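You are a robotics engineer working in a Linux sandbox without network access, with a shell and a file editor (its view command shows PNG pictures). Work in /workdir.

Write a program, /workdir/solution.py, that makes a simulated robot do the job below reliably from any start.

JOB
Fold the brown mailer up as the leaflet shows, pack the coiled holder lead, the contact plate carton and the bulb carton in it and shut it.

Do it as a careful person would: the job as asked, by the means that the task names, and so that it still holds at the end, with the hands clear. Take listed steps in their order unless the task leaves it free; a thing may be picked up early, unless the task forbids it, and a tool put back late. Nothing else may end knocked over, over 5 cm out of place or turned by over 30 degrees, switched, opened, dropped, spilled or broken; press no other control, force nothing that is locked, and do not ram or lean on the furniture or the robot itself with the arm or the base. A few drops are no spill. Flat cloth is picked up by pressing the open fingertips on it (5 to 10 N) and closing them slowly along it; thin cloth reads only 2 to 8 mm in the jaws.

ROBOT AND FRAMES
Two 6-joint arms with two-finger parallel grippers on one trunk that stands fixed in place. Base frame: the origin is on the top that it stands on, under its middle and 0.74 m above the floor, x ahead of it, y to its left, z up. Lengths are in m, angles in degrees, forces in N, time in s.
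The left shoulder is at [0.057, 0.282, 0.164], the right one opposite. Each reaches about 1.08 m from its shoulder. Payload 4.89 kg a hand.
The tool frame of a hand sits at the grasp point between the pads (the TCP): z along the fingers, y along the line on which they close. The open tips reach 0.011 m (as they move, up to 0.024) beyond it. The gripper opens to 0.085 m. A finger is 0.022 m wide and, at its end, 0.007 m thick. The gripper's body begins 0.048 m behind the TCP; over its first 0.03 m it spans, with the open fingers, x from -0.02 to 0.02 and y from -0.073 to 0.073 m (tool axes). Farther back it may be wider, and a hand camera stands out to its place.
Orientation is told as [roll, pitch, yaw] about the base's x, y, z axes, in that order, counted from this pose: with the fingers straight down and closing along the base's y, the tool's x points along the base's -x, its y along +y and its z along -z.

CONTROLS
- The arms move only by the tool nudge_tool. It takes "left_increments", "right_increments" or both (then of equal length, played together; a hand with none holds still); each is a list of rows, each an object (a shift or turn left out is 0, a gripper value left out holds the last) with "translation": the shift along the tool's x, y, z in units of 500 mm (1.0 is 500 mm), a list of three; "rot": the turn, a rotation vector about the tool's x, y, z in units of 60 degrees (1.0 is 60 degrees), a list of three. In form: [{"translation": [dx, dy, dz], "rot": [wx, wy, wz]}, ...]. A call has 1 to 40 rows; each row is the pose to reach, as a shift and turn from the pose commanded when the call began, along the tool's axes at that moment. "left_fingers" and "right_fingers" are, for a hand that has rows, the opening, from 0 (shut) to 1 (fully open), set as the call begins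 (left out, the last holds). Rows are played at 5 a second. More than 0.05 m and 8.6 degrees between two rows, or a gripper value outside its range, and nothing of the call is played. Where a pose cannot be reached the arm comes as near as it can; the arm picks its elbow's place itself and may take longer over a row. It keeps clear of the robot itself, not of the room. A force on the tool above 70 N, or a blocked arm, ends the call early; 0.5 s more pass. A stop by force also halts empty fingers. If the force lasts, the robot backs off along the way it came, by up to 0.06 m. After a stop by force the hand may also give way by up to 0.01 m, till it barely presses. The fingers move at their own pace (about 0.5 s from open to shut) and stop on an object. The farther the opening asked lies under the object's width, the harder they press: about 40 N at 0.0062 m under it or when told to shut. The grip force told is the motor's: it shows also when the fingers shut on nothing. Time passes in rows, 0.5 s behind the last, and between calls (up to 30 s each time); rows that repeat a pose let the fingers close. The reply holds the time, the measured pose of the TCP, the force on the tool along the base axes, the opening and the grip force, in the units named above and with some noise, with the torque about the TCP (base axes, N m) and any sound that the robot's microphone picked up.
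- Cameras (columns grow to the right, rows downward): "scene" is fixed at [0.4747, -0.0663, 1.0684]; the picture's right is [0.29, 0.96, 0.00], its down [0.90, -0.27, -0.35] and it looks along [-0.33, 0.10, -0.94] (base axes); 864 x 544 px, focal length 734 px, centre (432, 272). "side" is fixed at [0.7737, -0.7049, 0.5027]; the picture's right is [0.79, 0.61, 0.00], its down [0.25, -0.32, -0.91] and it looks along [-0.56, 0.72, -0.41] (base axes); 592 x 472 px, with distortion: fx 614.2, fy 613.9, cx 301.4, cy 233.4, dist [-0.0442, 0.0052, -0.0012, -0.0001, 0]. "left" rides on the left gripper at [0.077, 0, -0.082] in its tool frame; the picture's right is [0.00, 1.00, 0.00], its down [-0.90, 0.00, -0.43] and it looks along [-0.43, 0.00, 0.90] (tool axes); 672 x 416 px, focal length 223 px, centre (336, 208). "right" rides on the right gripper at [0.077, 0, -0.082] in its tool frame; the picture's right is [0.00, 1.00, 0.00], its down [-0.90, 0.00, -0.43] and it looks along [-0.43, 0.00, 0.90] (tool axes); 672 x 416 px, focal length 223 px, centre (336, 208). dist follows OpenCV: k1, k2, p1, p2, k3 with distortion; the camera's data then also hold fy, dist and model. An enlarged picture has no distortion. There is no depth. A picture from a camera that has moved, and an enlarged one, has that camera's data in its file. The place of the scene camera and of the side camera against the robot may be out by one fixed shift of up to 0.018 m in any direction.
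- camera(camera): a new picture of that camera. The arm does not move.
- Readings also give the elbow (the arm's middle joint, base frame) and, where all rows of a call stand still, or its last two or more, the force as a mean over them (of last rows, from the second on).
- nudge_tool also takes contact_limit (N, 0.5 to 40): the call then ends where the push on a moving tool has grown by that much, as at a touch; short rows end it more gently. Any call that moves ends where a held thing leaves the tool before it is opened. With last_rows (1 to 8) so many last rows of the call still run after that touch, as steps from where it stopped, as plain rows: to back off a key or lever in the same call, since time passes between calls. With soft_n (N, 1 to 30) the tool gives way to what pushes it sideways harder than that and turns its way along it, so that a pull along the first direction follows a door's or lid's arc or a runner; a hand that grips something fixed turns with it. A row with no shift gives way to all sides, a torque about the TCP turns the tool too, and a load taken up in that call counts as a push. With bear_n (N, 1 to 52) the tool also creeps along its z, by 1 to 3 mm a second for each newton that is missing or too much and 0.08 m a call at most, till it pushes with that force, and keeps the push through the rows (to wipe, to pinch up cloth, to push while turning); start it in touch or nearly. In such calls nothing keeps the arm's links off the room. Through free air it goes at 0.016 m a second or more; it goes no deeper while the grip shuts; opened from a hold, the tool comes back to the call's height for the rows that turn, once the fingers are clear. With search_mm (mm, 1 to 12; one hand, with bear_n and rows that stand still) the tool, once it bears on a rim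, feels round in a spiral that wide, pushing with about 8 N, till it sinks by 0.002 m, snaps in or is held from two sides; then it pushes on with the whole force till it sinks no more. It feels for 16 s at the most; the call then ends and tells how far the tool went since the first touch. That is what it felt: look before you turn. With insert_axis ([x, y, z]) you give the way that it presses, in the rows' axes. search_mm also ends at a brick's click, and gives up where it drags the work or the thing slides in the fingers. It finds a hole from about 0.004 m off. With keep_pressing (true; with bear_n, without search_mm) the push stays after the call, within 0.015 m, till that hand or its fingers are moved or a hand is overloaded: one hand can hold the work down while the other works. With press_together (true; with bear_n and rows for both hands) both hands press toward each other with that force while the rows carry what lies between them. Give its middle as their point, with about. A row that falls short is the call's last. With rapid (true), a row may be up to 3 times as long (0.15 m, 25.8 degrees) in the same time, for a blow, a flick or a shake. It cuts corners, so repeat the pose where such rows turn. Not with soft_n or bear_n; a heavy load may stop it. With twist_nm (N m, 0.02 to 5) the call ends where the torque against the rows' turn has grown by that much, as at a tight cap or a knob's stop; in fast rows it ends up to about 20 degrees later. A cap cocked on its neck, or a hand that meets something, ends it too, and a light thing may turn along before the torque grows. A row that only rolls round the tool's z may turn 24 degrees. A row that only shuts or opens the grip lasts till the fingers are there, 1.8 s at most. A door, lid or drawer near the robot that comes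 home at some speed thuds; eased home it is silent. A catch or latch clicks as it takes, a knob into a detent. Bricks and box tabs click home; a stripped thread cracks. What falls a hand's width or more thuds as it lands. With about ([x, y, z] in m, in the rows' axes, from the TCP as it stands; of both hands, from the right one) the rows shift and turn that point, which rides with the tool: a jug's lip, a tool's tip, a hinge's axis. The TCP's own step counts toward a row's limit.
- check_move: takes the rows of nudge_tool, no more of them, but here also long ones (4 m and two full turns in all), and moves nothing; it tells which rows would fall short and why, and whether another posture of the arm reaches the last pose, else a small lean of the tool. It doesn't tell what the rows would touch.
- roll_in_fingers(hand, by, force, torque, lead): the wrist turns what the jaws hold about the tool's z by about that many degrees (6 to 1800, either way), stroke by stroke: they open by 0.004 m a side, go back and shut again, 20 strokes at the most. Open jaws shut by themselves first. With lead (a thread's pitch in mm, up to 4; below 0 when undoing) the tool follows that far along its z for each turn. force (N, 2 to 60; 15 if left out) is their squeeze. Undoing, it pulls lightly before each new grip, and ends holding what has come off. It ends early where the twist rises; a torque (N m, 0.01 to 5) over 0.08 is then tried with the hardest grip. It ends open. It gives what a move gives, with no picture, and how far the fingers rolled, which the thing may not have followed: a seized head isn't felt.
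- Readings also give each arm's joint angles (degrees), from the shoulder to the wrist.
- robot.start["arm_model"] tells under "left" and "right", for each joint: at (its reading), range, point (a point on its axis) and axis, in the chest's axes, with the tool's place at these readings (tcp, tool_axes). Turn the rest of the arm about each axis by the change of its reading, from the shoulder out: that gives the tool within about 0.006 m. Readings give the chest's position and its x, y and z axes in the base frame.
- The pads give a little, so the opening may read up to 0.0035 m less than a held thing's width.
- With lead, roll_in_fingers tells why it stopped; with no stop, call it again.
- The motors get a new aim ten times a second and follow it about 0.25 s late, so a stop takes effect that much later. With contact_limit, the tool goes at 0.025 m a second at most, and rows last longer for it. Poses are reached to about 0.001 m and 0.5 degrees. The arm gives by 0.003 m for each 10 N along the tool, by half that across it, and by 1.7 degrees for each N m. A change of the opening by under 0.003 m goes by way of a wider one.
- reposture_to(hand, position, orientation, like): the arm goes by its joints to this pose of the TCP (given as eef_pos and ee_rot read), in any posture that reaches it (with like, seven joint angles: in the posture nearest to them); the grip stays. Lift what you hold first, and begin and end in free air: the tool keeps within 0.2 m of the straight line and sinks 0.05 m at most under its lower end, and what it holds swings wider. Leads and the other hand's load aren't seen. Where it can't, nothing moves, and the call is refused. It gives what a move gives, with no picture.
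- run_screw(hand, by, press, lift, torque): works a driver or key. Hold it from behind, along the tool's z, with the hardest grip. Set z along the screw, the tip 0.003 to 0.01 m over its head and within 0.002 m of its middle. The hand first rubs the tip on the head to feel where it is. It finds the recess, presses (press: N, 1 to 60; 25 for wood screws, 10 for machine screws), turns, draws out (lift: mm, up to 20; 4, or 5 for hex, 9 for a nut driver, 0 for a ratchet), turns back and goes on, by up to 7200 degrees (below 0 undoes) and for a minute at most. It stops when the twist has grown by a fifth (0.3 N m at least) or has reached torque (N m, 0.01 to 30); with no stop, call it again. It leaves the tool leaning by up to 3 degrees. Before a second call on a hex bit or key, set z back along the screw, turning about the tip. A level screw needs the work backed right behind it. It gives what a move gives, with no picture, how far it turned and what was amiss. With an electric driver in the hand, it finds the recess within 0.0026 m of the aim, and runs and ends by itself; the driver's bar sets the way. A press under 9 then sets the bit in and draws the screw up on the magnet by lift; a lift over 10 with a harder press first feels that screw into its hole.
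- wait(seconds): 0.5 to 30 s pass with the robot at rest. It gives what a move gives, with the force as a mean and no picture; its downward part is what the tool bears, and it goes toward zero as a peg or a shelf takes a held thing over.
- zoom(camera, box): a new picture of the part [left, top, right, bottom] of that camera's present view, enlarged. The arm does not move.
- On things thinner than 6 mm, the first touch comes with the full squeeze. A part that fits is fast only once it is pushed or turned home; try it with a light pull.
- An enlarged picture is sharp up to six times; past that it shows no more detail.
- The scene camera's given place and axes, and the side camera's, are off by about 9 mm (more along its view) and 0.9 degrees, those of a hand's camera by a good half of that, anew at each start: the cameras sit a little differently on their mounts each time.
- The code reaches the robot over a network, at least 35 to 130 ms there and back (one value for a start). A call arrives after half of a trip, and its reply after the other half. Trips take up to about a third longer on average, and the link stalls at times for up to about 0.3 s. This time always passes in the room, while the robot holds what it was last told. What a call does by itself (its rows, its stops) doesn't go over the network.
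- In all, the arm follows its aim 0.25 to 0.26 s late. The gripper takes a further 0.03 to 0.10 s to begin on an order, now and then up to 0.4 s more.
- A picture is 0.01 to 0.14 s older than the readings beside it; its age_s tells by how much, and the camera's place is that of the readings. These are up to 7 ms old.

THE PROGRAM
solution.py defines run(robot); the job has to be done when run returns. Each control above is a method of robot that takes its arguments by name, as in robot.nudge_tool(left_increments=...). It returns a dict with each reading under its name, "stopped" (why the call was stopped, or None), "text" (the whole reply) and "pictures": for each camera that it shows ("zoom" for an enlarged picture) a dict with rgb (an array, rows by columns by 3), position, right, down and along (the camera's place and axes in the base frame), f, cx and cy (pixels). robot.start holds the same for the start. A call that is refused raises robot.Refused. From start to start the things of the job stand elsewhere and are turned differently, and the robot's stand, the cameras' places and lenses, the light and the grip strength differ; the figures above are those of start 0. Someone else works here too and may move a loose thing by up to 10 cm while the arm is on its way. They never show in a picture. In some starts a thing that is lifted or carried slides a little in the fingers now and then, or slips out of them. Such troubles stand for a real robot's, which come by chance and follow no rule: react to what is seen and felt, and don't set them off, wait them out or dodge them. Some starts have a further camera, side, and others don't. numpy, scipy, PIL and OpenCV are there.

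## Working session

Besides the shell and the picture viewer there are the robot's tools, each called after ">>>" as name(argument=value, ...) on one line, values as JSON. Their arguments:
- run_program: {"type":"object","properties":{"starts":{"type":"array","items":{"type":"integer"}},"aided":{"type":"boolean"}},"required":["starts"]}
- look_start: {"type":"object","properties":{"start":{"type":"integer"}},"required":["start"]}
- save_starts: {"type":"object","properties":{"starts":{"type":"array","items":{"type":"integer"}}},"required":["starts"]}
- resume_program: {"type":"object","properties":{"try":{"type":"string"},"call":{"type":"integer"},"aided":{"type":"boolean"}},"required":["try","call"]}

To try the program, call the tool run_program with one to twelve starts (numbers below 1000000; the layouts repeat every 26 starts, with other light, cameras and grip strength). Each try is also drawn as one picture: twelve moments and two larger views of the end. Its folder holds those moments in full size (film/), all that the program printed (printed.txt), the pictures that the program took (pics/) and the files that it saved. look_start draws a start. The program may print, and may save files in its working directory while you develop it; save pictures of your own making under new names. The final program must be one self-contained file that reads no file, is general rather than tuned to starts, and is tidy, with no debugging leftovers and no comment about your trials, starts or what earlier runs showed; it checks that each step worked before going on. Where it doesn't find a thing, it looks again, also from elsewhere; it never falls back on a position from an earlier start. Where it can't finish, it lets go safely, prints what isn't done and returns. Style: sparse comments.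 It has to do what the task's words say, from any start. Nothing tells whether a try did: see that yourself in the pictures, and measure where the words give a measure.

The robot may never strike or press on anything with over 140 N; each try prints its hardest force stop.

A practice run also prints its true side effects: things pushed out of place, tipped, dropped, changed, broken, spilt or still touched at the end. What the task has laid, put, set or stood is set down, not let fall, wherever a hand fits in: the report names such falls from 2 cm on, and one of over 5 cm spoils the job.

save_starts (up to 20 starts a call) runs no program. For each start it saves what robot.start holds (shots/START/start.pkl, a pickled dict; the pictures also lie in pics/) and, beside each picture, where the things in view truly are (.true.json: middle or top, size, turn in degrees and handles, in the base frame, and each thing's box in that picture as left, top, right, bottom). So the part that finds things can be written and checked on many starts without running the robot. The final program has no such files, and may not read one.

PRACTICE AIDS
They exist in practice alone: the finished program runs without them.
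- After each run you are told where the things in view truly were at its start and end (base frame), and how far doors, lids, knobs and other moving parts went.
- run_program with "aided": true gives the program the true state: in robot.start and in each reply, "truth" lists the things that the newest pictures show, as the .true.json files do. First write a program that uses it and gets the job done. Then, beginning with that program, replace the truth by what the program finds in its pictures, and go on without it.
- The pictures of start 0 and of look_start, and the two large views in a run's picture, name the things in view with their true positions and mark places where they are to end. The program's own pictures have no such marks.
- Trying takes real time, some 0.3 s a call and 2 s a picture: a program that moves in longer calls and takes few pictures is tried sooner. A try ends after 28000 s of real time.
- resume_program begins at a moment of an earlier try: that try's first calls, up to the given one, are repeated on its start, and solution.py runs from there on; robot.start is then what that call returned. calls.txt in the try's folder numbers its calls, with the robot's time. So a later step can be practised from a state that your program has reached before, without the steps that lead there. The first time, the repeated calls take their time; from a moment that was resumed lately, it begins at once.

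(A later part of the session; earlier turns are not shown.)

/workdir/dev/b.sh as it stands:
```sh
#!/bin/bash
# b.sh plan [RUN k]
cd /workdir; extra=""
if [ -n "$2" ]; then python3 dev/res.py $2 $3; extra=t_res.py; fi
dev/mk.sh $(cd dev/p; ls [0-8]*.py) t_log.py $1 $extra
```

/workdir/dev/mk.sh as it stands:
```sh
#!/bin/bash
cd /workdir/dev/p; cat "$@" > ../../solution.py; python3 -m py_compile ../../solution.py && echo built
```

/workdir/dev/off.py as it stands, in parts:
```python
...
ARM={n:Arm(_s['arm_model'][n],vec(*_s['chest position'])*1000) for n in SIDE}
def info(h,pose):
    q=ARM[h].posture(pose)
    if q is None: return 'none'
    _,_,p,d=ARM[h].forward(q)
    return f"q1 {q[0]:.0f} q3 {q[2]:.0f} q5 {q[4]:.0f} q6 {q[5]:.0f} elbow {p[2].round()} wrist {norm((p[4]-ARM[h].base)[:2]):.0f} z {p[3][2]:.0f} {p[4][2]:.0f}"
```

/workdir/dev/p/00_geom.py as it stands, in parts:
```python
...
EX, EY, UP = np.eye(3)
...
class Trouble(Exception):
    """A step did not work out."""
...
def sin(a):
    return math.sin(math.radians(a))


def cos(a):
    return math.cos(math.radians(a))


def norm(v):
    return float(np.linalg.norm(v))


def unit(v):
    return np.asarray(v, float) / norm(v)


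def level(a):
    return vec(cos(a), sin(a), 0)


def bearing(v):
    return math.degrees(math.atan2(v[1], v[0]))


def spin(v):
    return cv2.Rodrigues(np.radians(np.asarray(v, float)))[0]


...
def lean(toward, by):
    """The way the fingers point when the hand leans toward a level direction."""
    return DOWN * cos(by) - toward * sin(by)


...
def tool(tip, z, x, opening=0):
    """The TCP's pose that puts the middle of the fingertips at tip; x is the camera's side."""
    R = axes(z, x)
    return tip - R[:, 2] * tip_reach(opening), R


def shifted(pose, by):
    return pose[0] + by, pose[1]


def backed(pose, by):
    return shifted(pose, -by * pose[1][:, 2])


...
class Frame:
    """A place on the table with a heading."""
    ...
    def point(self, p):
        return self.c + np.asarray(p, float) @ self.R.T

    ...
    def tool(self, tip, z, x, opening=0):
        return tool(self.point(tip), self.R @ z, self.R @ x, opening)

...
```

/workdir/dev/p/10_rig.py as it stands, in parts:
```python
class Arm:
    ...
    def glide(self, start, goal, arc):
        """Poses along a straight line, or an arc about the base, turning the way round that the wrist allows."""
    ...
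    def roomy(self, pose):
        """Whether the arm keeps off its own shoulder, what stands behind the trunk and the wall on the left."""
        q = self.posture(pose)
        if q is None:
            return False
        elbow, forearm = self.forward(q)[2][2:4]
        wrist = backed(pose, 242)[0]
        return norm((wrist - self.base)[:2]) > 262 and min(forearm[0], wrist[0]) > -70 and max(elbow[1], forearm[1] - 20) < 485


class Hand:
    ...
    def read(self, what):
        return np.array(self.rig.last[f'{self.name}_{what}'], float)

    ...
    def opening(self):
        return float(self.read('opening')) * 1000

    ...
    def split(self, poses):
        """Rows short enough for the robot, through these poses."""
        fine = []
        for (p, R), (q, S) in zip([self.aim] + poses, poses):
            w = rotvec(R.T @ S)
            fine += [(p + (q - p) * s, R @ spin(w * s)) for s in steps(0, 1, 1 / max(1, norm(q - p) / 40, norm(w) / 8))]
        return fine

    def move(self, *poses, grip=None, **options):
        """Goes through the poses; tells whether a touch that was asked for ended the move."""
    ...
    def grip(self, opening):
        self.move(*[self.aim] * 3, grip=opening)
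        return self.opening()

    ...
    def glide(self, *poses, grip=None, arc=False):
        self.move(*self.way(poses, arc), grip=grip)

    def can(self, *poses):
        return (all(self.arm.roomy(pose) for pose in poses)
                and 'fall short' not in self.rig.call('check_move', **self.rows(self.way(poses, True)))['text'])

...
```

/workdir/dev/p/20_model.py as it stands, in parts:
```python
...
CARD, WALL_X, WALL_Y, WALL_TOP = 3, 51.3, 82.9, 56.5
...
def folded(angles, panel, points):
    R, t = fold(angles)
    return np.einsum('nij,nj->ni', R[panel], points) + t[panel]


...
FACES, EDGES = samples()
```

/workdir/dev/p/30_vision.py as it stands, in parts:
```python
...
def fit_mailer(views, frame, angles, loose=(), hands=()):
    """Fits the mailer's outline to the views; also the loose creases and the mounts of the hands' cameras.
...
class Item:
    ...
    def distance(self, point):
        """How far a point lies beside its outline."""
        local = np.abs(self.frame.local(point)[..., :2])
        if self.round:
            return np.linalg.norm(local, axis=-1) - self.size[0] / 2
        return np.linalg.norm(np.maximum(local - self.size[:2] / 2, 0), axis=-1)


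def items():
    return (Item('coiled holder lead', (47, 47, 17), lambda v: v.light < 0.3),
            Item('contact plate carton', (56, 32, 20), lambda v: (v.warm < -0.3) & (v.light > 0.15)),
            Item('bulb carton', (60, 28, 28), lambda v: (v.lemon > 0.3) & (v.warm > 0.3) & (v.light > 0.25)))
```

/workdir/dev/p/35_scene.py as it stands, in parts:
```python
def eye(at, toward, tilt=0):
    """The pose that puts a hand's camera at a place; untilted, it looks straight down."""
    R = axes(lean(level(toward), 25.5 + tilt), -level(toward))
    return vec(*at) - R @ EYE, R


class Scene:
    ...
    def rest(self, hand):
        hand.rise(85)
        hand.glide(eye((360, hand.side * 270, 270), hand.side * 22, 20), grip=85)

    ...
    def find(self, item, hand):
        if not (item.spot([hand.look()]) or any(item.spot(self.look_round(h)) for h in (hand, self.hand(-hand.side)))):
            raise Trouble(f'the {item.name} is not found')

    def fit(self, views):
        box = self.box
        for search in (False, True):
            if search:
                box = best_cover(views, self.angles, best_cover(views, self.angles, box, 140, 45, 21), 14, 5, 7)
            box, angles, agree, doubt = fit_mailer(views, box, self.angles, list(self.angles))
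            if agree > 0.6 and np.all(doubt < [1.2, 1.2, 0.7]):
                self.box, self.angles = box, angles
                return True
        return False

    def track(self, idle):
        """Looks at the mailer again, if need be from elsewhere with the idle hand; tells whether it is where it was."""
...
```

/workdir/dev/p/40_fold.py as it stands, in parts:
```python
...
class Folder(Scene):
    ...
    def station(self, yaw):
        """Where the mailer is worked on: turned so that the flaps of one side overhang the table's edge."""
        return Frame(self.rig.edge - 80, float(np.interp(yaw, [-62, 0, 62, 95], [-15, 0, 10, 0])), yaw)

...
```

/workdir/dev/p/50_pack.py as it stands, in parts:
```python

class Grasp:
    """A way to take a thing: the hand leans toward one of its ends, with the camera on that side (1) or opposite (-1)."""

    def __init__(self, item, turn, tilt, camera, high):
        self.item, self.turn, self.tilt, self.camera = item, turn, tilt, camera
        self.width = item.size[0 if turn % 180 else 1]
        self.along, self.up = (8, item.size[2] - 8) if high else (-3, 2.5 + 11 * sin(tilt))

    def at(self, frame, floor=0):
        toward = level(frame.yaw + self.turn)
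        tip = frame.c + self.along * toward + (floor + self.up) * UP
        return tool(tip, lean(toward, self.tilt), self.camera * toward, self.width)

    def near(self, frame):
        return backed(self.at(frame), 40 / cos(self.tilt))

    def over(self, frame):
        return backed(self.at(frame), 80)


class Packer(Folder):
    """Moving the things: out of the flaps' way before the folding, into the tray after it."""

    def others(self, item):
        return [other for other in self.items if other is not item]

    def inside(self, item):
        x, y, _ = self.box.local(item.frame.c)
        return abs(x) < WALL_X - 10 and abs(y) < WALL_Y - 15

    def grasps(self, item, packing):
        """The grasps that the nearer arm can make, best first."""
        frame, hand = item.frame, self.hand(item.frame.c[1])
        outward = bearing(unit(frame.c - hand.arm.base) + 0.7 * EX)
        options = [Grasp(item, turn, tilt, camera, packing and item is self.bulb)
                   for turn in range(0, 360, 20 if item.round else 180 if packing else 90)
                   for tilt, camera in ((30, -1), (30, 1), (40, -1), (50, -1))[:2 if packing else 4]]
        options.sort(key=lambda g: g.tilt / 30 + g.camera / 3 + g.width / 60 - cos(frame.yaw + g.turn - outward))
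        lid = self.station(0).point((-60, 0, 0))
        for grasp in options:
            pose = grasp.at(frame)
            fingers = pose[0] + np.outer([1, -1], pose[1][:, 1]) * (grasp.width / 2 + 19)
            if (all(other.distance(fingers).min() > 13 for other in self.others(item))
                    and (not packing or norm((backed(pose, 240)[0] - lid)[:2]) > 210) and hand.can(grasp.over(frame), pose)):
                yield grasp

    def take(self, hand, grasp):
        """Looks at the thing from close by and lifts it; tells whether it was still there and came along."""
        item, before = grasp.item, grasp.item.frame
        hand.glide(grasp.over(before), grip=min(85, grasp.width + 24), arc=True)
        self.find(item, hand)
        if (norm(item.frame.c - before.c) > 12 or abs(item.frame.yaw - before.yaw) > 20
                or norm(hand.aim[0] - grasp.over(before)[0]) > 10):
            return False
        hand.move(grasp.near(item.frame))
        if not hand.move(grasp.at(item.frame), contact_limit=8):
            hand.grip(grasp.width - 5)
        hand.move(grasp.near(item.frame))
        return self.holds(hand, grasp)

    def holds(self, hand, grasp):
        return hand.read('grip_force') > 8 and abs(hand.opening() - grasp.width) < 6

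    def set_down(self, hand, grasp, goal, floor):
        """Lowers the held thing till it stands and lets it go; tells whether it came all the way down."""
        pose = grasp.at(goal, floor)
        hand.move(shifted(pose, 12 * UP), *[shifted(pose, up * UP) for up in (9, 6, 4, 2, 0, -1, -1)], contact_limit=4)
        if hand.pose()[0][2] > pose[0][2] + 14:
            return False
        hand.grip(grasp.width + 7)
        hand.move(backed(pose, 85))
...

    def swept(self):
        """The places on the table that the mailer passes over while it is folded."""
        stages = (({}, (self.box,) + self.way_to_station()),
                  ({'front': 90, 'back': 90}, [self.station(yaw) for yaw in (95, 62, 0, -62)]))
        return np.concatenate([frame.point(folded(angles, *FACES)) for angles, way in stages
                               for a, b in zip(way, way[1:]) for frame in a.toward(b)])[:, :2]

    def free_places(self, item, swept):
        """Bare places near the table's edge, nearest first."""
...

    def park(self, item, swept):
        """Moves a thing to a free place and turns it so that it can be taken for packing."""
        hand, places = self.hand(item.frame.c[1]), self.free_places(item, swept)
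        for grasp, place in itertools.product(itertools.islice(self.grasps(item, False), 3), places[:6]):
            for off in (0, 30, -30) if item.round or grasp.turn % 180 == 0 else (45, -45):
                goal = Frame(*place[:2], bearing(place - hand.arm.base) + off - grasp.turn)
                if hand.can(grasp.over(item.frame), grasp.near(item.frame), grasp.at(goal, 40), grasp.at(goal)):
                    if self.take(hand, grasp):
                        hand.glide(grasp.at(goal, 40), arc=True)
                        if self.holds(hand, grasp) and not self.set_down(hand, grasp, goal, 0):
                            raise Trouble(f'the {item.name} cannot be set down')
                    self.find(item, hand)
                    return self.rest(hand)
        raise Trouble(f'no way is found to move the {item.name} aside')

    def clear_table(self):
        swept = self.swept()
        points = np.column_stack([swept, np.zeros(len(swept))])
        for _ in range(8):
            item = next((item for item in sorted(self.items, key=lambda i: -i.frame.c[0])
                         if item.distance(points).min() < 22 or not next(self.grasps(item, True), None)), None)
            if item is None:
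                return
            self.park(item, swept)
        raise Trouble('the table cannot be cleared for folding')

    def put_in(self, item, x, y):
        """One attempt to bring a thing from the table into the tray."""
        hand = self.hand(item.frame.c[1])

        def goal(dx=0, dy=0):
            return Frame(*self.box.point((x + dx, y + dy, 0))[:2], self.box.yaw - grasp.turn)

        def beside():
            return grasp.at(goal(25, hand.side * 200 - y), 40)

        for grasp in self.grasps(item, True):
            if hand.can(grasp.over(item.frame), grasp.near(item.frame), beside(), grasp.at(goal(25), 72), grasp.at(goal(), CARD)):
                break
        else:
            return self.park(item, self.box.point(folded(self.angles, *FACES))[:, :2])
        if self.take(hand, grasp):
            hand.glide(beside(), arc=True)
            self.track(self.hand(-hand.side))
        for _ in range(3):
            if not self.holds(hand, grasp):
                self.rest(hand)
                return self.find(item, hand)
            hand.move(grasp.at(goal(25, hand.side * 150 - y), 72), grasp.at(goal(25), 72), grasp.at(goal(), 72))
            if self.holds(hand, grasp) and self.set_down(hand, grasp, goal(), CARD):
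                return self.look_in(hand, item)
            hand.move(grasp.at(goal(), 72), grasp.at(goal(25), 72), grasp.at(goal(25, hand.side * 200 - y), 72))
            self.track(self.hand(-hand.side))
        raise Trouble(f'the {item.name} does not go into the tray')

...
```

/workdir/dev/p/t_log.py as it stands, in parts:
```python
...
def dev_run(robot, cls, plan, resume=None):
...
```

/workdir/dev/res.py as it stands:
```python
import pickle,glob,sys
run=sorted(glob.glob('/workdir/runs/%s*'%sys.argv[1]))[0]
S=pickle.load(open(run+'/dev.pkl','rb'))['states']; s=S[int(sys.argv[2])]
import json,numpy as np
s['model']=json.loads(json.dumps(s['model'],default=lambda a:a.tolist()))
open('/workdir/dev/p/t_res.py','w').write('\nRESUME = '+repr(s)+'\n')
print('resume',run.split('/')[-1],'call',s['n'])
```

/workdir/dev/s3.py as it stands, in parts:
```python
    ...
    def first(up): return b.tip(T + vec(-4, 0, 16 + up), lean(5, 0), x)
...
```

```bash
cd /workdir; cat > /tmp/g.py <<'E'
import pickle,re,numpy as np
o=pickle.load(open('/workdir/runs/058_start18/probe.pkl','rb'))
from collections import defaultdict
R=defaultdict(list)
for D,rel,tilt,cam,name,q,w,t in o:
    m=re.search(r'short by ([\d.]+) m and ([\d.]+)',t)
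    R[D,rel,tilt].append(f"{name[0]} w{w:.0f} q{q[2]:.1f} {'ok' if 'fall short' not in t else 'X'+(m.group(1)[2:] if m else '?')+('' if 'body' in t else '!')}".ljust(20))
for k,v in R.items():
    if any('X' in s for s in v) and any(int(s.split()[1][1:])>240 for s in v) or k[0]<140 and all('ok' in s for s in v): print(str(k).ljust(16),*v)
ok=[(q[2],w) for *_,q,w,t in o if 'fall short' not in t]
print(max(ok),min(ok,key=lambda a:a[1]))
print({t[:330] for *_,t in o if 'fall short' in t and 'body' not in t}.pop() if any('fall short' in t and 'body' not in t for *_,t in o) else '')
E
python3 /tmp/g.py
```

```text
(115, -90, 40)   n w231 q158.8 X017   o w247 q153.9 X005  
(115, -90, 50)   n w273 q153.1 X014   o w285 q150.0 X005  
(115, -90, 60)   a w254 q159.5 X013   n w317 q145.6 X004   o w317 q145.6 X004  
(115, -60, 30)   n w232 q156.6 X004   o w248 q151.1 ok    
(115, -60, 40)   a w246 q159.9 X023   n w277 q151.2 ok     o w294 q146.7 ok    
(115, -60, 50)   a w276 q155.1 X02    n w321 q144.8 ok     o w334 q142.0 ok    
(115, -60, 60)   a w301 q150.1 X018  
(115, -30, 30)   a w236 q159.6 ok     n w259 q152.2 ok     o w275 q146.9 ok    
(115, -30, 40)   a w273 q154.4 ok     n w306 q146.1 ok     o w323 q141.8 ok    
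(115, -30, 50)   a w305 q149.2 ok    
(115, -30, 60)   a w331 q144.2 ok    
(115, 0, 30)     a w244 q157.4 ok     n w267 q150.2 ok     o w284 q145.0 ok    
(115, 0, 40)     a w282 q152.1 ok     n w316 q144.0 ok     o w334 q139.7 ok    
(115, 0, 50)     a w315 q146.9 ok    
(115, 0, 60)     a w341 q141.9 ok    
(115, 30, 30)    a w236 q157.7 X007   n w259 q150.7 X004   o w275 q145.5 ok    
(115, 30, 40)    a w273 q152.9 X003   n w306 q144.9 ok     o w323 q140.6 ok    
(115, 30, 50)    a w305 q147.9 ok    
(115, 30, 60)    a w331 q143.2 ok    
(115, 60, 30)    n w232 q153.1 X01    o w248 q148.0 X011  
(115, 60, 40)    a w246 q156.3 X014   n w277 q148.4 X008   o w294 q144.2 ok    
(115, 60, 50)    a w276 q152.1 X025   n w321 q142.7 ok     o w334 q140.0 ok    
(115, 60, 60)    a w301 q147.8 X018  
(115, 90, 40)    n w231 q153.6 X017   o w247 q149.5 X024  
(115, 90, 50)    a w231 q158.7 X031   n w273 q149.3 X02    o w285 q146.6 X007  
(115, 90, 60)    a w254 q155.2 X011   n w317 q143.1 X005   o w317 q143.1 X005  
(135, -90, 30)   o w217 q156.3 ok    
(135, -90, 40)   n w242 q158.0 X007   o w257 q153.2 ok    
(135, -90, 50)   n w282 q152.3 ok     o w294 q149.3 ok    
(135, -90, 60)   a w263 q158.4 X026   n w325 q144.8 ok     o w325 q144.8 ok    
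(135, -60, 20)   o w217 q153.3 ok    
(135, -60, 30)   a w229 q162.3 X011   n w249 q154.8 ok     o w264 q149.5 ok    
(135, -60, 40)   a w262 q157.7 X007   n w293 q149.3 ok     o w309 q144.9 ok    
(135, -60, 50)   a w292 q152.8 ok     n w336 q142.8 ok     o w349 q140.0 ok    
(135, -60, 60)   a w316 q147.8 ok    
(135, -30, 20)   a w215 q162.1 X014   n w229 q155.5 ok     o w241 q149.8 ok    
(135, -30, 30)   a w255 q157.0 ok     n w278 q149.9 ok     o w294 q144.7 ok    
(135, -30, 40)   a w292 q151.6 ok     n w325 q143.6 ok     o w342 q139.3 ok    
(135, -30, 50)   a w324 q146.3 ok    
(135, -30, 60)   a w350 q141.2 ok    
(135, 0, 20)     a w223 q160.2 X008   n w237 q153.7 ok     o w250 q148.1 ok    
(135, 0, 30)     a w264 q154.7 ok     n w287 q147.7 ok     o w304 q142.6 ok    
(135, 0, 40)     a w302 q149.2 ok     n w336 q141.2 ok    
(135, 0, 50)     a w335 q143.8 ok    
(135, 30, 20)    a w215 q160.3 X022   n w229 q153.9 X026   o w241 q148.3 ok    
(135, 30, 30)    a w255 q155.3 X02    n w278 q148.4 ok     o w294 q143.3 ok    
(135, 30, 40)    a w292 q150.1 ok     n w325 q142.3 ok     o w342 q138.1 ok    
(135, 30, 50)    a w324 q145.0 ok    
(135, 30, 60)    a w350 q140.1 ok    
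(135, 60, 30)    a w229 q158.2 X021   n w249 q151.4 X023   o w264 q146.4 ok    
(135, 60, 40)    a w262 q154.0 X032   n w293 q146.3 ok     o w309 q142.2 ok    
(135, 60, 50)    a w292 q149.7 X005   n w336 q140.5 ok     o w349 q137.8 ok    
(135, 60, 60)    a w316 q145.3 ok    
(135, 90, 40)    n w242 q152.4 X008   o w257 q148.4 X015  
(135, 90, 50)    a w241 q157.1 X021   n w282 q148.0 X009   o w294 q145.4 ok    
(135, 90, 60)    a w263 q153.6 X04    n w325 q141.9 ok     o w325 q141.9 ok    
(160, -90, 50)   a w256 q161.3 X007   n w295 q151.0 ok     o w306 q148.1 ok    
(160, -90, 60)   a w277 q156.8 ok     n w336 q143.6 X023   o w336 q143.6 X023  
(160, 30, 20)    a w240 q157.5 X025   n w254 q151.4 X003   o w266 q146.0 ok    
(160, 60, 30)    a w251 q155.5 X031   n w271 q149.0 ok     o w285 q144.1 ok    
(160, 60, 40)    a w283 q151.1 X006   n w313 q143.7 ok     o w329 q139.6 ok    
(160, 90, 40)    a w231 q158.1 X021   n w257 q150.8 X022   o w271 q146.8 X004  
(160, 90, 50)    a w256 q155.0 X006   n w295 q146.3 ok     o w306 q143.8 ok    
(160, 90, 60)    a w277 q151.5 X023   n w336 q140.3 ok     o w336 q140.3 ok    
(200, -90, 40)   a w261 q161.0 X005   n w283 q153.6 ok     o w296 q149.4 ok    
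(200, 60, 20)    a w255 q155.7 X006   n w266 q150.1 ok     o w276 q144.9 ok    
(200, 90, 30)    a w238 q157.6 X021   n w251 q151.5 X006   o w262 q146.9 ok    
(200, 90, 40)    a w261 q154.6 X013   n w283 q147.8 ok     o w296 q144.1 ok    
(159.57940315314957, 236.07744290033452) (156.26645935678087, 216.59383792019568)
```

```bash
cd /workdir; sed -i 's/> 262 and min/> 235 and min/' dev/p/10_rig.py; python3 - <<'E'
p='dev/p/50_pack.py'; s=open(p).read()
s=s[s.index("class Packer"):]
head='''

class Grasp:
    """A way to take a thing: the hand leans toward one of its ends, with its camera on the other side."""

    def __init__(self, item, turn, tilt, high):
        self.item, self.turn, self.tilt = item, turn, tilt
        self.askew, self.across = not item.round and turn % 90 != 0, not item.round and abs(sin(turn)) > 0.7
        self.width = item.size[0 if self.across else 1]
        self.along, self.up = (8, item.size[2] - 8) if high else (-5, min(4.5 + 11 * sin(tilt), 11.5))

    def at(self, frame, floor=0, roll=0):
        """The hand's pose on the thing; with roll, the thing stands tilted on one of its lower edges."""
        toward, foot = level(frame.yaw + self.turn), frame.c + floor * UP
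        p, R = tool(foot + self.along * toward + self.up * UP, lean(toward, self.tilt), -toward, self.width)
        edge, S = foot + np.sign(roll) * self.width / 2 * np.cross(toward, UP), spin(roll * toward)
        return edge + S @ (p - edge), S @ R

    def near(self, frame):
        return shifted(backed(self.at(frame), 25), 20 * UP)

    def over(self, frame):
        return shifted(backed(self.at(frame), 60), 30 * UP)


'''
a=s.index("    def grasps(self"); b=s.index("    def swept(self")
s=s[:a]+'''    def grasps(self, item, packing):
        """The grasps that the nearer arm can make, best first."""
        frame, hand = item.frame, self.hand(item.frame.c[1])
        outward = bearing(unit(frame.c - hand.arm.base) + 0.7 * EX)
        turns = range(0, 360, 15) if item.round else (0, 180) if packing else [
            turn + off for turn in range(0, 360, 90) for off in (0, 20, -20)]
        options = [Grasp(item, turn, tilt, packing and item is self.bulb)
                   for turn in turns for tilt in ((30,) if packing else (30, 40, 50))]
        options.sort(key=lambda g: g.tilt / 30 + g.askew + g.across / 2 - cos(frame.yaw + g.turn - outward))
        lid = self.station(0).point((-60, 0, 0))
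        for grasp in options:
            pose = grasp.at(frame)
            fingers = pose[0] + np.outer([1, -1], pose[1][:, 1]) * (grasp.width / 2 + 19)
            if (all(other.distance(fingers).min() > 13 for other in self.others(item))
                    and (not packing or norm((backed(pose, 240)[0] - lid)[:2]) > 210)
                    and hand.can(grasp.over(frame), grasp.near(frame), pose)):
                yield grasp

    def take(self, hand, grasp):
        """Looks at the thing from close by and lifts it; tells whether it was still there and came along."""
        item, before = grasp.item, grasp.item.frame
        hand.glide(grasp.over(before), grip=min(85, grasp.width + 24), arc=True)
        self.find(item, hand)
        if (norm(item.frame.c - before.c) > 12 or abs(item.frame.yaw - before.yaw) > 20
                or norm(hand.aim[0] - grasp.over(before)[0]) > 10):
            return False
        hand.move(grasp.near(item.frame))
        if not hand.move(grasp.at(item.frame), contact_limit=8):
            hand.grip(grasp.width - 6)
        hand.move(grasp.near(item.frame))
        return self.holds(hand, grasp)

    def holds(self, hand, grasp):
        return hand.read('grip_force') > 8 and -4 < hand.opening() - grasp.width < (12 if grasp.askew else 5)

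    def set_down(self, hand, pose):
        """Lowers the held thing till it stands and lets it go; tells whether it came all the way down."""
        hand.move(*[shifted(pose, up * UP) for up in (12, 9, 6, 4, 2, 0, -1, -1)], contact_limit=4)
        if hand.pose()[0][2] > pose[0][2] + 10:
            return False
        hand.grip(hand.opening() + 7)
        hand.move(backed(pose, 85))
        return True

'''+s[b:]
a=s.index("    def park(self"); b=s.index("    def clear_table(self")
s=s[:a]+'''    def park(self, item, swept):
        """Moves a thing to a free place and turns it so that it can be taken for packing."""
        hand, places = self.hand(item.frame.c[1]), self.free_places(item, swept)
        for grasp, place in itertools.product(itertools.islice(self.grasps(item, False), 3), places[:6]):
            for off in (-60, 60, -40, 40) if grasp.across else (0, -30, 30):
                goal = Frame(*place[:2], bearing(place - hand.arm.base) + off - grasp.turn)
                if hand.can(grasp.over(item.frame), grasp.near(item.frame), grasp.at(goal, 40), grasp.at(goal), grasp.over(goal)):
                    if self.take(hand, grasp):
                        hand.glide(grasp.at(goal, 40), arc=True)
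                        if self.holds(hand, grasp) and not self.set_down(hand, grasp.at(goal)):
                            raise Trouble(f'the {item.name} cannot be set down')
                    self.find(item, hand)
                    return self.rest(hand)
        raise Trouble(f'no way is found to move the {item.name} aside')

'''+s[b:]
a=s.index("    def put_in(self")
s=s[:a]+'''    def put_in(self, item, x, y, roll):
        """One attempt to bring a thing from the table into the tray."""
        hand = self.hand(item.frame.c[1])

        def at(x, y, floor, roll=0):
            return grasp.at(Frame(*self.box.point((x, y, 0))[:2], self.box.yaw - grasp.turn), floor, roll)

        def way():
            return (at(15, hand.side * 200, 40), at(15, hand.side * 150, 72), at(15, 0.7 * y, 72),
                    at(x + 12, 0.8 * y, 62, roll), at(x, y, 20, roll))

        for grasp in self.grasps(item, True):
            if hand.can(grasp.over(item.frame), grasp.near(item.frame), *way()):
                break
        else:
            return self.park(item, self.box.point(folded(self.angles, *FACES))[:, :2])
        if self.take(hand, grasp):
            hand.glide(way()[0], arc=True)
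        for _ in range(3):
            if not self.holds(hand, grasp):
                self.rest(hand)
                return self.find(item, hand)
            self.track(self.hand(-hand.side))
            hand.move(*way()[:-1])
            if not hand.move(way()[-1], contact_limit=5) and self.holds(hand, grasp) and self.set_down(hand, at(x, y, CARD, roll)):
                return self.look_in(hand, item)
            hand.move(*way()[-2::-1])
        raise Trouble(f'the {item.name} does not go into the tray')

    def look_in(self, hand, item):
        hand.glide(eye(self.box.point((15, 0, 235)), self.box.yaw), grip=60)
        self.track(self.hand(-hand.side))
        self.find(item, hand)

    def pack(self, item, x, y, roll):
        """Things at the ends of the row are set down tilted, which keeps the gripper's knuckles off the side walls."""
        hand = self.hand(item.frame.c[1])
        for _ in range(6):
            self.put_in(item, x, y, roll)
            if self.inside(item):
                return self.rest(hand)
        raise Trouble(f'the {item.name} is not in the tray')

    def pack_all(self):
        self.pack(self.coil, -12, -38, -20)
        self.pack(self.plates, -8, 45, 20)
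        self.pack(self.bulb, -4, 4, 0)
'''
open(p,'w').write(head+s)
E
cat > dev/p/t_pack.py <<'E'

PROBE = ()


def plan(j):
    for k in range(17): yield 'skip', None
    yield 'track', lambda: j.track(j.left)
    yield 'coil', lambda: j.pack(j.coil, -12, -38, -20)
    yield 'plate', lambda: j.pack(j.plates, -8, 45, 20)
    yield 'bulb', lambda: j.pack(j.bulb, -4, 4, 0)
    yield 'track', lambda: j.track(j.left)


def run(robot):
    dev_run(robot, Packer, plan, globals().get('RESUME'))
E
cat > dev/m.sh <<'E'
#!/bin/bash
# m.sh RUN [from to]
sed 's/<lambda>\///; s/dev_run\///; s/  */ /g; s/\[ /[/g; s/ \]/]/g' /workdir/runs/$1*/moves.txt | awk -v a=${2:-0} -v b=${3:-9999} '{if ($1+0>0) n=$1} n>=a && n<=b' | grep -v 'every row is in reach' | cut -c1-${W:-200}
E
chmod +x dev/m.sh; dev/b.sh t_pack.py 055 17
```

```text
resume 055_start18 call 251
built
```

>>> resume_program(try="055_start18", call=251, aided=true)

```text
start 18: the program ran to its end; ended at 479 s after 30 calls; force stops 0; side effects: none; picture: runs/059_start18/film.png
truly, at the start (base frame, m): brown mailer middle [0.15, 0.033, 0.002], turned 121.0 degrees; coiled holder lead middle [0.054, -0.284, 0.009], turned -71.0 degrees; brown mailer inside top [0.147, 0.031, 0.003], turned 121.0 degrees; contact plate carton middle [0.028, 0.292, 0.01], turned -122.0 degrees; bulb carton middle [0.224, 0.384, 0.014], turned -107.0 degrees; brown mailer left front ear middle [0.269, -0.016, 0.002], turned to -0.0 degrees (shut 90.0, open 0.0); brown mailer front wall middle [0.218, 0.073, 0.002], turned to 0.0 degrees (shut 90.0, open 0.0); brown mailer left outer wall middle [0.206, -0.063, 0.002], turned to -0.0 degrees (shut 90.0, open 0.0); brown mailer left wall top middle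 [0.222, -0.089, 0.002], turned to -0.0 degrees (shut 90.0, open 0.0); brown mailer left inner wall middle [0.237, -0.115, 0.002], turned to -0.0 degrees (shut 90.0, open 0.0); brown mailer right front ear middle [0.165, 0.16, 0.002], turned to -0.0 degrees (shut 90.0, open 0.0); brown mailer left back ear middle [0.135, -0.095, 0.002], turned to 0.0 degrees (shut 90.0, open 0.0); brown mailer right outer wall middle [0.094, 0.128, 0.002], turned to -0.0 degrees (shut 90.0, open 0.0)
truly, at the end (base frame, m): brown mailer middle [0.222, 0.002, 0.002], turned 91.0 degrees; coiled holder lead middle [0.209, -0.037, 0.012], turned -178.0 degrees; brown mailer inside top [0.218, 0.002, 0.003], turned 91.0 degrees; contact plate carton middle [0.028, 0.292, 0.01], turned -122.0 degrees; bulb carton middle [0.224, 0.384, 0.014], turned -107.0 degrees; brown mailer right wall top middle [0.22, 0.082, 0.056], turned to 91.5 degrees (shut 90.0, open 0.0); brown mailer left wall top middle [0.223, -0.078, 0.057], turned to 85.3 degrees (shut 90.0, open 0.0); brown mailer right outer wall middle [0.22, 0.085, 0.029], turned to 89.5 degrees (shut 90.0, open 0.0); brown mailer left outer wall middle [0.223, -0.082, 0.029], turned to 89.5 degrees (shut 90.0, open 0.0); brown mailer right inner wall middle [0.22, 0.078, 0.03], turned to 87.7 degrees (shut 90.0, open 0.0); brown mailer left inner wall middle [0.223, -0.074, 0.03], turned to 93.9 degrees (shut 90.0, open 0.0); brown mailer left lid wing middle [0.179, -0.07, 0.109], turned to 93.5 degrees (shut 90.0, open 0.0); brown mailer right lid wing middle [0.176, 0.072, 0.109], turned to 93.7 degrees (shut 90.0, open 0.0); brown mailer left back ear middle [0.191, -0.079, 0.03], turned to 89.4 degrees (shut 90.0, open 0.0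); brown mailer right back ear middle [0.188, 0.081, 0.03], turned to 89.4 degrees (shut 90.0, open 0.0); brown mailer front wall middle [0.273, 0.003, 0.029], turned to 90.2 degrees (shut 90.0, open 0.0)
truly, parts that move: brown mailer left front ear turns from 90 (shut) to 0 (open) degrees: -0 at the start, -0 to 89.4 on the way, 89.4 at the end; brown mailer front wall turns from 90 (shut) to 0 (open) degrees: 0 at the start, 0 to 90.2 on the way, 90.2 at the end; brown mailer left outer wall turns from 90 (shut) to 0 (open) degrees: -0 at the start, -0 to 89.5 on the way, 89.5 at the end; brown mailer left wall top turns from 90 (shut) to 0 (open) degrees: -0 at the start, -0 to 85.3 on the way, 85.3 at the end; brown mailer left inner wall turns from 90 (shut) to 0 (open) degrees: -0 at the start, -0 to 93.9 on the way, 93.9 at the end; brown mailer right front ear turns from 90 (shut) to 0 (open) degrees: -0 at the start, -0 to -0 on the way, -0 at the end; brown mailer left back ear turns from 90 (shut) to 0 (open) degrees: 0 at the start, 0 to 89.4 on the way, 89.4 at the end; brown mailer right outer wall turns from 90 (shut) to 0 (open) degrees: -0 at the start, -0 to 89.5 on the way, 89.5 at the end
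== 17 track at call 251
   [253] fit r2 [220.5   0.6   1.3] d [1.  0.6 1.3] agree 0.99 [0.2 0.2 0.1] front=88 back=85 fe-=90 be-=89 outer-=90 top-=87 inner-=93 lid=-2 fe+=89 be+=89 outer+=89 top+=90 inner+=90 wing+=97 wing-=97
        true [0.222, 0.002, 0.002] 1.0 lt=85 rt=92 lo=90 ro=90 li=94 ri=88 lw=94 rw=94 lbe=89 rbe=89 F=90
== 18 coil at call 253
   [255] spot coile r1 [  50.9 -283.3    0. ]   true (array([  54., -284.,    9.]), -71.0)
   [262] fit r2 [220.9   0.8   1.3] d [0.4 0.2 0. ] agree 0.97 [0.2 0.2 0.2] front=88 back=85 fe-=89 be-=88 outer-=89 top-=88 inner-=93 lid=-2 fe+=89 be+=89 outer+=90 top+=90 inner+=90 wing+=97 wing-=98
        true [0.222, 0.002, 0.002] 1.0 lt=85 lo=90 li=94 lbe=89 lw=94 F=90 B=84 rt=92 ro=90
   [270] fit r2 [220.6   0.2   1.4] d [-0.3 -0.6  0.1] agree 0.91 [0.3 0.3 0.2] front=89 back=85 fe-=89 be-=88 outer-=90 top-=60 inner-=93 lid=-2 fe+=89 be+=89 outer+=89 top+=50 inner+=90 wing+=94 wing-=96
        true [0.222, 0.002, 0.002] 1.0 F=90 rw=94 rt=92 lw=94 lt=85 ri=88 li=94 ro=90 lo=90
   [271] spot coile r1 [208.6 -37.9   0. ] local [-12.9 -37.8] true (array([209., -37.,  12.]), -178.0)
== 19 plate at call 272
py", line 1185, in dev_run
    step()
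    ~~~~^^
  File "solution.py", line 1201, in <lambda>
    yield 'plate', lambda: j.pack(j.plates, -8, 45, 20)
                           ~~~~~~^^^^^^^^^^^^^^^^^^^^^^
  File "solution.py", line 1076, in pack
    self.put_in(item, x, y, roll)
    ~~~~~~~~~~~^^^^^^^^^^^^^^^^^^
  File "solution.py", line 1053, in put_in
    return self.park(item, self.box.point(folded(self.angles, *FACES))[:, :2])
           ~~~~~~~~~^^^^^^^^^^^^^^^^^^^^^^^^^^^^^^^^^^^^^^^^^^^^^^^^^^^^^^^^^^
  File "solution.py", line 1025, in park
    raise Trouble(f'no way is found to move the {item.name} aside')
<run_path>.Trouble: no way is found to move the contact plate carton aside
```

```bash
cd /workdir; W=260 dev/m.sh 059; cat > /tmp/g.py <<'E'
exec(open('/workdir/dev/off.py').read())
it=items()[1]; it.frame=Frame(28,292,-122)
for turn in (0,20,40,55,70,90):
  for tilt in (30,40,50,60):
    g=Grasp(it,turn,tilt,False)
    print(turn,tilt,[ARM['left'].roomy(p) for p in (g.at(it.frame),g.near(it.frame),g.over(it.frame))],round(norm((backed(g.at(it.frame),242)[0]-ARM['left'].base)[:2])),info('left',g.at(it.frame)))
E
python3 /tmp/g.py
```

```text
254 put_in/take r [-177.3 -255.7 95.3] F[-0.4 -0.6 -0.6] o71.3 g0
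256 put_in/take r [-178.5 -270.2 57.5] F[-0.8 0. 0.1] o71.3 g0
257 put_in/take r [-176. -283.4 14.9] F[0.3 0.2 -0.4] o71.3 g0
258 put_in/take r [-174.3 -283.8 10.4] F[-0.6 -1.3 4.1] o47.6 g22
259 put_in/take r [-177.9 -272.5 52.2] F[0.4 0.5 -1.1] o47.6 g22
260 pack/put_in r [10.2 -199.5 49.1] F[-0.9 0.3 0.4] o47.6 g22
263 pack/put_in r [-4. -25.9 78.8] F[0.1 0.4 -0.6] o47.6 g22
264 pack/put_in r [-17.8 -31.4 36.9] F[-0.1 0. 0.3] o47.6 g22
265 put_in/set_down r [-16.3 -33.7 21.2] F[-0.4 0.6 -0.6] o47.6 g22
266 put_in/set_down r [-16.3 -33. 19.9] F[0.1 0.1 -0.1] o54.7 g0
267 put_in/set_down r [26.5 -9.9 91.6] F[0.7 -0.5 -0.6] o54.7 g0
268 put_in/look_in r [39.4 2. 111.5] F[-0.5 -0.7 0.7] o60.5 g0
272 pack/rest r [121.4 -268.4 150.4] F[0.1 -0.5 0.1] o85.3 g0
273 free_places/rest l [133.8 261.3 150.3] F[0.3 -0.3 0.5] o85.2 g0
check left hand would fall short: row 8, 9 (row 8: the arm would meet the robot's body; short by 0.023 m and 0.0 degrees; no clear posture reaches the last pose from here)
check left hand would fall short: row 7, 8, 9 (row 7: the arm would meet the robot's body; short by 0.006 m and 2.0 degrees; another posture of the arm reaches the last pose)
check left hand would fall short: row 9 (row 9: the arm would meet the robot's body; short by 0.017 m and 0.0 degrees; no clear posture reaches the last pose from here; it does with the tool turned by [11.0, 10.0, 0.0] degrees about the
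0 30 [np.False_, np.False_, np.False_] 256 q1 81 q3 156 q5 109 q6 -37 elbow [ 32. 560. 565.] wrist 184 z 279 279
0 40 [np.True_, np.False_, np.False_] 294 q1 87 q3 151 q5 112 q6 -28 elbow [ 50. 475. 585.] wrist 223 z 271 271
0 50 [np.False_, np.False_, np.False_] 326 q1 91 q3 146 q5 114 q6 -21 elbow [ 53. 396. 588.] wrist 264 z 253 253
0 60 [np.False_, np.False_, np.False_] 352 q1 93 q3 140 q5 115 q6 -15 elbow [ 48. 325. 578.] wrist 302 z 227 227
20 30 [np.False_, np.False_, np.False_] 259 q1 72 q3 155 q5 105 q6 -27 elbow [ 10. 551. 565.] wrist 189 z 284 284
20 40 [np.True_, np.False_, np.False_] 297 q1 76 q3 150 q5 106 q6 -20 elbow [ 41. 470. 586.] wrist 229 z 275 275
20 50 [np.True_, np.True_, np.True_] 330 q1 79 q3 144 q5 108 q6 -15 elbow [ 58. 393. 588.] wrist 270 z 256 256
20 60 [np.True_, np.True_, np.True_] 356 q1 81 q3 139 q5 108 q6 -11 elbow [ 69. 322. 578.] wrist 308 z 229 229
40 30 [np.False_, np.False_, np.False_] 255 q1 62 q3 155 q5 100 q6 -18 elbow [-18. 550. 561.] wrist 186 z 287 287
40 40 [np.True_, np.False_, np.False_] 292 q1 64 q3 150 q5 101 q6 -14 elbow [ 27. 473. 585.] wrist 225 z 277 277
40 50 [np.True_, np.True_, np.True_] 324 q1 66 q3 145 q5 102 q6 -10 elbow [ 62. 399. 589.] wrist 266 z 257 257
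40 60 [np.True_, np.True_, np.True_] 350 q1 68 q3 140 q5 102 q6 -7 elbow [ 89. 331. 579.] wrist 304 z 230 230
55 30 [np.False_, np.False_, np.False_] 244 q1 53 q3 157 q5 97 q6 -12 elbow [-47. 549. 555.] wrist 178 z 285 285
55 40 [np.True_, np.False_, np.False_] 280 q1 55 q3 152 q5 98 q6 -9 elbow [ 11. 477. 582.] wrist 215 z 275 275
55 50 [np.True_, np.True_, np.True_] 311 q1 56 q3 147 q5 98 q6 -7 elbow [ 60. 408. 589.] wrist 254 z 255 255
55 60 [np.True_, np.True_, np.True_] 336 q1 57 q3 142 q5 98 q6 -5 elbow [100. 345. 580.] wrist 290 z 228 228
70 30 [False, np.False_, np.False_] 232 q1 43 q3 158 q5 94 q6 -7 elbow [-86. 549. 542.] wrist 168 z 286 286
70 40 [np.True_, np.False_, np.False_] 265 q1 45 q3 154 q5 95 q6 -6 elbow [-14. 484. 578.] wrist 203 z 276 276
70 50 [np.True_, np.True_, np.True_] 295 q1 46 q3 149 q5 95 q6 -4 elbow [ 50. 421. 589.] wrist 240 z 256 256
70 60 [np.True_, np.True_, np.True_] 320 q1 46 q3 145 q5 95 q6 -3 elbow [105. 363. 583.] wrist 275 z 228 228
90 30 [False, False, False] 208 q1 29 q3 160 q5 91 q6 -3 elbow [-162.  536.  507.] wrist 153 z 286 286
90 40 [np.False_, np.False_, np.False_] 239 q1 30 q3 157 q5 92 q6 -2 elbow [-69. 485. 564.] wrist 181 z 276 276
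90 50 [np.True_, np.True_, np.True_] 267 q1 30 q3 153 q5 92 q6 -1 elbow [ 19. 436. 587.] wrist 214 z 256 256
90 60 [np.True_, np.True_, np.True_] 290 q1 30 q3 149 q5 92 q6 -1 elbow [ 98. 390. 586.] wrist 247 z 229 229
```

```bash
cd /workdir; python3 - <<'E'
def sub(p,*pairs):
    s=open(p).read()
    for a,b in pairs:
        assert s.count(a)==1,(a,s.count(a))
        s=s.replace(a,b)
    open(p,'w').write(s)
open('dev/sub.py','w').write('''def sub(p,*pairs):
    p='/workdir/dev/p/'+p; s=open(p).read()
    for a,b in pairs:
        assert s.count(a)==1,(a,s.count(a))
        s=s.replace(a,b)
    open(p,'w').write(s)
def between(p,a,b,new):
    p='/workdir/dev/p/'+p; s=open(p).read(); i=s.index(a); k=s.index(b,i) if b else len(s)
    open(p,'w').write(s[:i]+new+s[k:])
''')
sub('dev/p/50_pack.py',
("""        self.askew, self.across = not item.round and turn % 90 != 0, not item.round and abs(sin(turn)) > 0.7
        self.width = item.size[0 if self.across else 1]
""","""        self.askew = not item.round and turn % 90 != 0
        self.width = np.ptp(item.corners @ level(turn + 90))
"""),
("shifted(backed(self.at(frame), 25), 20 * UP)","shifted(backed(self.at(frame), 35), 12 * UP)"),
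("shifted(backed(self.at(frame), 60), 30 * UP)","backed(self.near(frame), 40)"),
("""        turns = range(0, 360, 15) if item.round else (0, 180) if packing else [
            turn + off for turn in range(0, 360, 90) for off in (0, 20, -20)]
        options = [Grasp(item, turn, tilt, packing and item is self.bulb)
                   for turn in turns for tilt in ((30,) if packing else (30, 40, 50))]
        options.sort(key=lambda g: g.tilt / 30 + g.askew + g.across / 2 - cos(frame.yaw + g.turn - outward))
""","""        options = [Grasp(item, turn, tilt, packing and item is self.bulb)
                   for turn in range(0, 360, 180 if packing and not item.round else 15)
                   for tilt in ((30,) if packing else (30, 40, 50))]
        options.sort(key=lambda g: g.tilt / 30 + g.askew + g.width / 50 - cos(frame.yaw + g.turn - outward))
"""),
("hand.grip(grasp.width - 6)","hand.grip((item.size[1] if grasp.askew else grasp.width) - 6)"),
("""        return hand.read('grip_force') > 8 and -4 < hand.opening() - grasp.width < (12 if grasp.askew else 5)
""","""        least = grasp.item.size[1] if grasp.askew else grasp.width
        return hand.read('grip_force') > 8 and least - 4 < hand.opening() < grasp.width + 7
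"""),
("for off in (-60, 60, -40, 40) if grasp.across else (0, -30, 30):","for off in sorted((0, -30, 30, -60, 60), key=lambda off: 0 if item.round else abs(sin(off - grasp.turn))):"),
)
sub('dev/p/35_scene.py',("fit_mailer(views, box, self.angles, list(self.angles))","fit_mailer(views, box, self.angles, loose)"),
("        box = self.box\n        for search","        box, loose = self.box, [name for name in self.angles if name[0] not in ('outer', 'top', 'inner')]\n        for search"))
E
dev/b.sh t_pack.py 059 19
```

```text
resume 059_start18 call 272
built
```

```bash
cd /workdir; sed -i "s/('top', -1): [0-9.]*/('top', -1): 90/; s/('top', 1): [0-9.]*/('top', 1): 90/" dev/p/t_res.py; dev/mk.sh $(cd dev/p; ls [0-8]*.py) t_log.py t_pack.py t_res.py
```

```text
built
```

>>> resume_program(try="059_start18", call=272, aided=true)

```text
start 18: the program ran to its end; ended at 507 s after 37 calls; force stops 0; side effects: none; picture: runs/060_start18/film.png
truly, at the start (base frame, m): brown mailer middle [0.15, 0.033, 0.002], turned 121.0 degrees; coiled holder lead middle [0.054, -0.284, 0.009], turned -71.0 degrees; brown mailer inside top [0.147, 0.031, 0.003], turned 121.0 degrees; contact plate carton middle [0.028, 0.292, 0.01], turned -122.0 degrees; bulb carton middle [0.224, 0.384, 0.014], turned -107.0 degrees; brown mailer left front ear middle [0.269, -0.016, 0.002], turned to -0.0 degrees (shut 90.0, open 0.0); brown mailer front wall middle [0.218, 0.073, 0.002], turned to 0.0 degrees (shut 90.0, open 0.0); brown mailer left outer wall middle [0.206, -0.063, 0.002], turned to -0.0 degrees (shut 90.0, open 0.0); brown mailer left wall top middle [0.222, -0.089, 0.002], turned to -0.0 degrees (shut 90.0, open 0.0); brown mailer left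 inner wall middle [0.237, -0.115, 0.002], turned to -0.0 degrees (shut 90.0, open 0.0); brown mailer right front ear middle [0.165, 0.16, 0.002], turned to -0.0 degrees (shut 90.0, open 0.0); brown mailer left back ear middle [0.135, -0.095, 0.002], turned to 0.0 degrees (shut 90.0, open 0.0); brown mailer right outer wall middle [0.094, 0.128, 0.002], turned to -0.0 degrees (shut 90.0, open 0.0)
truly, at the end (base frame, m): brown mailer middle [0.223, -0.003, 0.002], turned 92.0 degrees; coiled holder lead middle [0.21, -0.04, 0.012], turned -177.0 degrees; brown mailer inside top [0.219, -0.003, 0.003], turned 92.0 degrees; contact plate carton middle [0.183, 0.291, 0.01], turned -45.0 degrees; bulb carton middle [0.224, 0.384, 0.014], turned -107.0 degrees; brown mailer front wall middle [0.274, -0.001, 0.029], turned to 90.2 degrees (shut 90.0, open 0.0); brown mailer lid middle [0.159, -0.005, 0.106], turned to -1.0 degrees (shut 90.0, open 0.0); brown mailer right lid wing middle [0.176, 0.067, 0.109], turned to 93.6 degrees (shut 90.0, open 0.0); brown mailer right wall top middle [0.22, 0.078, 0.056], turned to 91.5 degrees (shut 90.0, open 0.0); brown mailer left lid wing middle [0.181, -0.075, 0.109], turned to 93.4 degrees (shut 90.0, open 0.0); brown mailer left wall top middle [0.225, -0.083, 0.057], turned to 85.3 degrees (shut 90.0, open 0.0); brown mailer tuck flap middle [0.15, -0.005, 0.179], turned to -1.2 degrees (shut 90.0, open 0.0); brown mailer right inner wall middle [0.22, 0.074, 0.03], turned to 87.7 degrees (shut 90.0, open 0.0); brown mailer right outer wall middle [0.22, 0.081, 0.029], turned to 89.5 degrees (shut 90.0, open 0.0); brown mailer left inner wall middle [0.225, -0.079, 0.03], turned to 93.9 degrees (shut 90.0, open 0.0);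 brown mailer left outer wall middle [0.225, -0.086, 0.029], turned to 89.5 degrees (shut 90.0, open 0.0)
truly, parts that move: brown mailer left front ear turns from 90 (shut) to 0 (open) degrees: -0 at the start, -0 to 89.4 on the way, 89.4 at the end; brown mailer front wall turns from 90 (shut) to 0 (open) degrees: 0 at the start, 0 to 90.2 on the way, 90.2 at the end; brown mailer left outer wall turns from 90 (shut) to 0 (open) degrees: -0 at the start, -0 to 89.5 on the way, 89.5 at the end; brown mailer left wall top turns from 90 (shut) to 0 (open) degrees: -0 at the start, -0 to 85.3 on the way, 85.3 at the end; brown mailer left inner wall turns from 90 (shut) to 0 (open) degrees: -0 at the start, -0 to 93.9 on the way, 93.9 at the end; brown mailer right front ear turns from 90 (shut) to 0 (open) degrees: -0 at the start, -0 to -0 on the way, -0 at the end; brown mailer left back ear turns from 90 (shut) to 0 (open) degrees: 0 at the start, 0 to 0 on the way, 0 at the end; brown mailer right outer wall turns from 90 (shut) to 0 (open) degrees: -0 at the start, -0 to 89.5 on the way, 89.5 at the end
== 19 plate at call 272
   [276] spot conta l1 [ 27.4 291.5  57.8]   true (array([ 28., 292.,  10.]), -122.0)
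   [285] spot conta l1 [182.2 290.9 137.8]   true (array([183., 291.,  10.]), -45.0)
   [291] spot conta l1 None   true (array([183., 291.,  10.]), -45.0)
lse 290), hand.side * toward, tilt))
    ~~~~~~~~^^^^^^^^^^^^^^^^^^^^^^^^^^^^^^^^^^^^^^^^^^^^^^^^^^^^^^^^^^^^^^^^^^^^^^^^^^^^^^^^^^^^^^^^^^^^^^^^^^^
  File "solution.py", line 609, in fly
    hand.glide(*[shifted(p, (height - p[0][2]) * UP) for p in (hand.aim, pose) if p[0][2] < height], pose, grip=grip)
    ~~~~~~~~~~^^^^^^^^^^^^^^^^^^^^^^^^^^^^^^^^^^^^^^^^^^^^^^^^^^^^^^^^^^^^^^^^^^^^^^^^^^^^^^^^^^^^^^^^^^^^^^^^^^^^^^^
  File "solution.py", line 270, in glide
    self.move(*self.way(poses, arc), grip=grip)
    ~~~~~~~~~^^^^^^^^^^^^^^^^^^^^^^^^^^^^^^^^^^
  File "solution.py", line 257, in move
    raise Trouble(f'the {self.name} hand fell short')
<run_path>.Trouble: the left hand fell short
```

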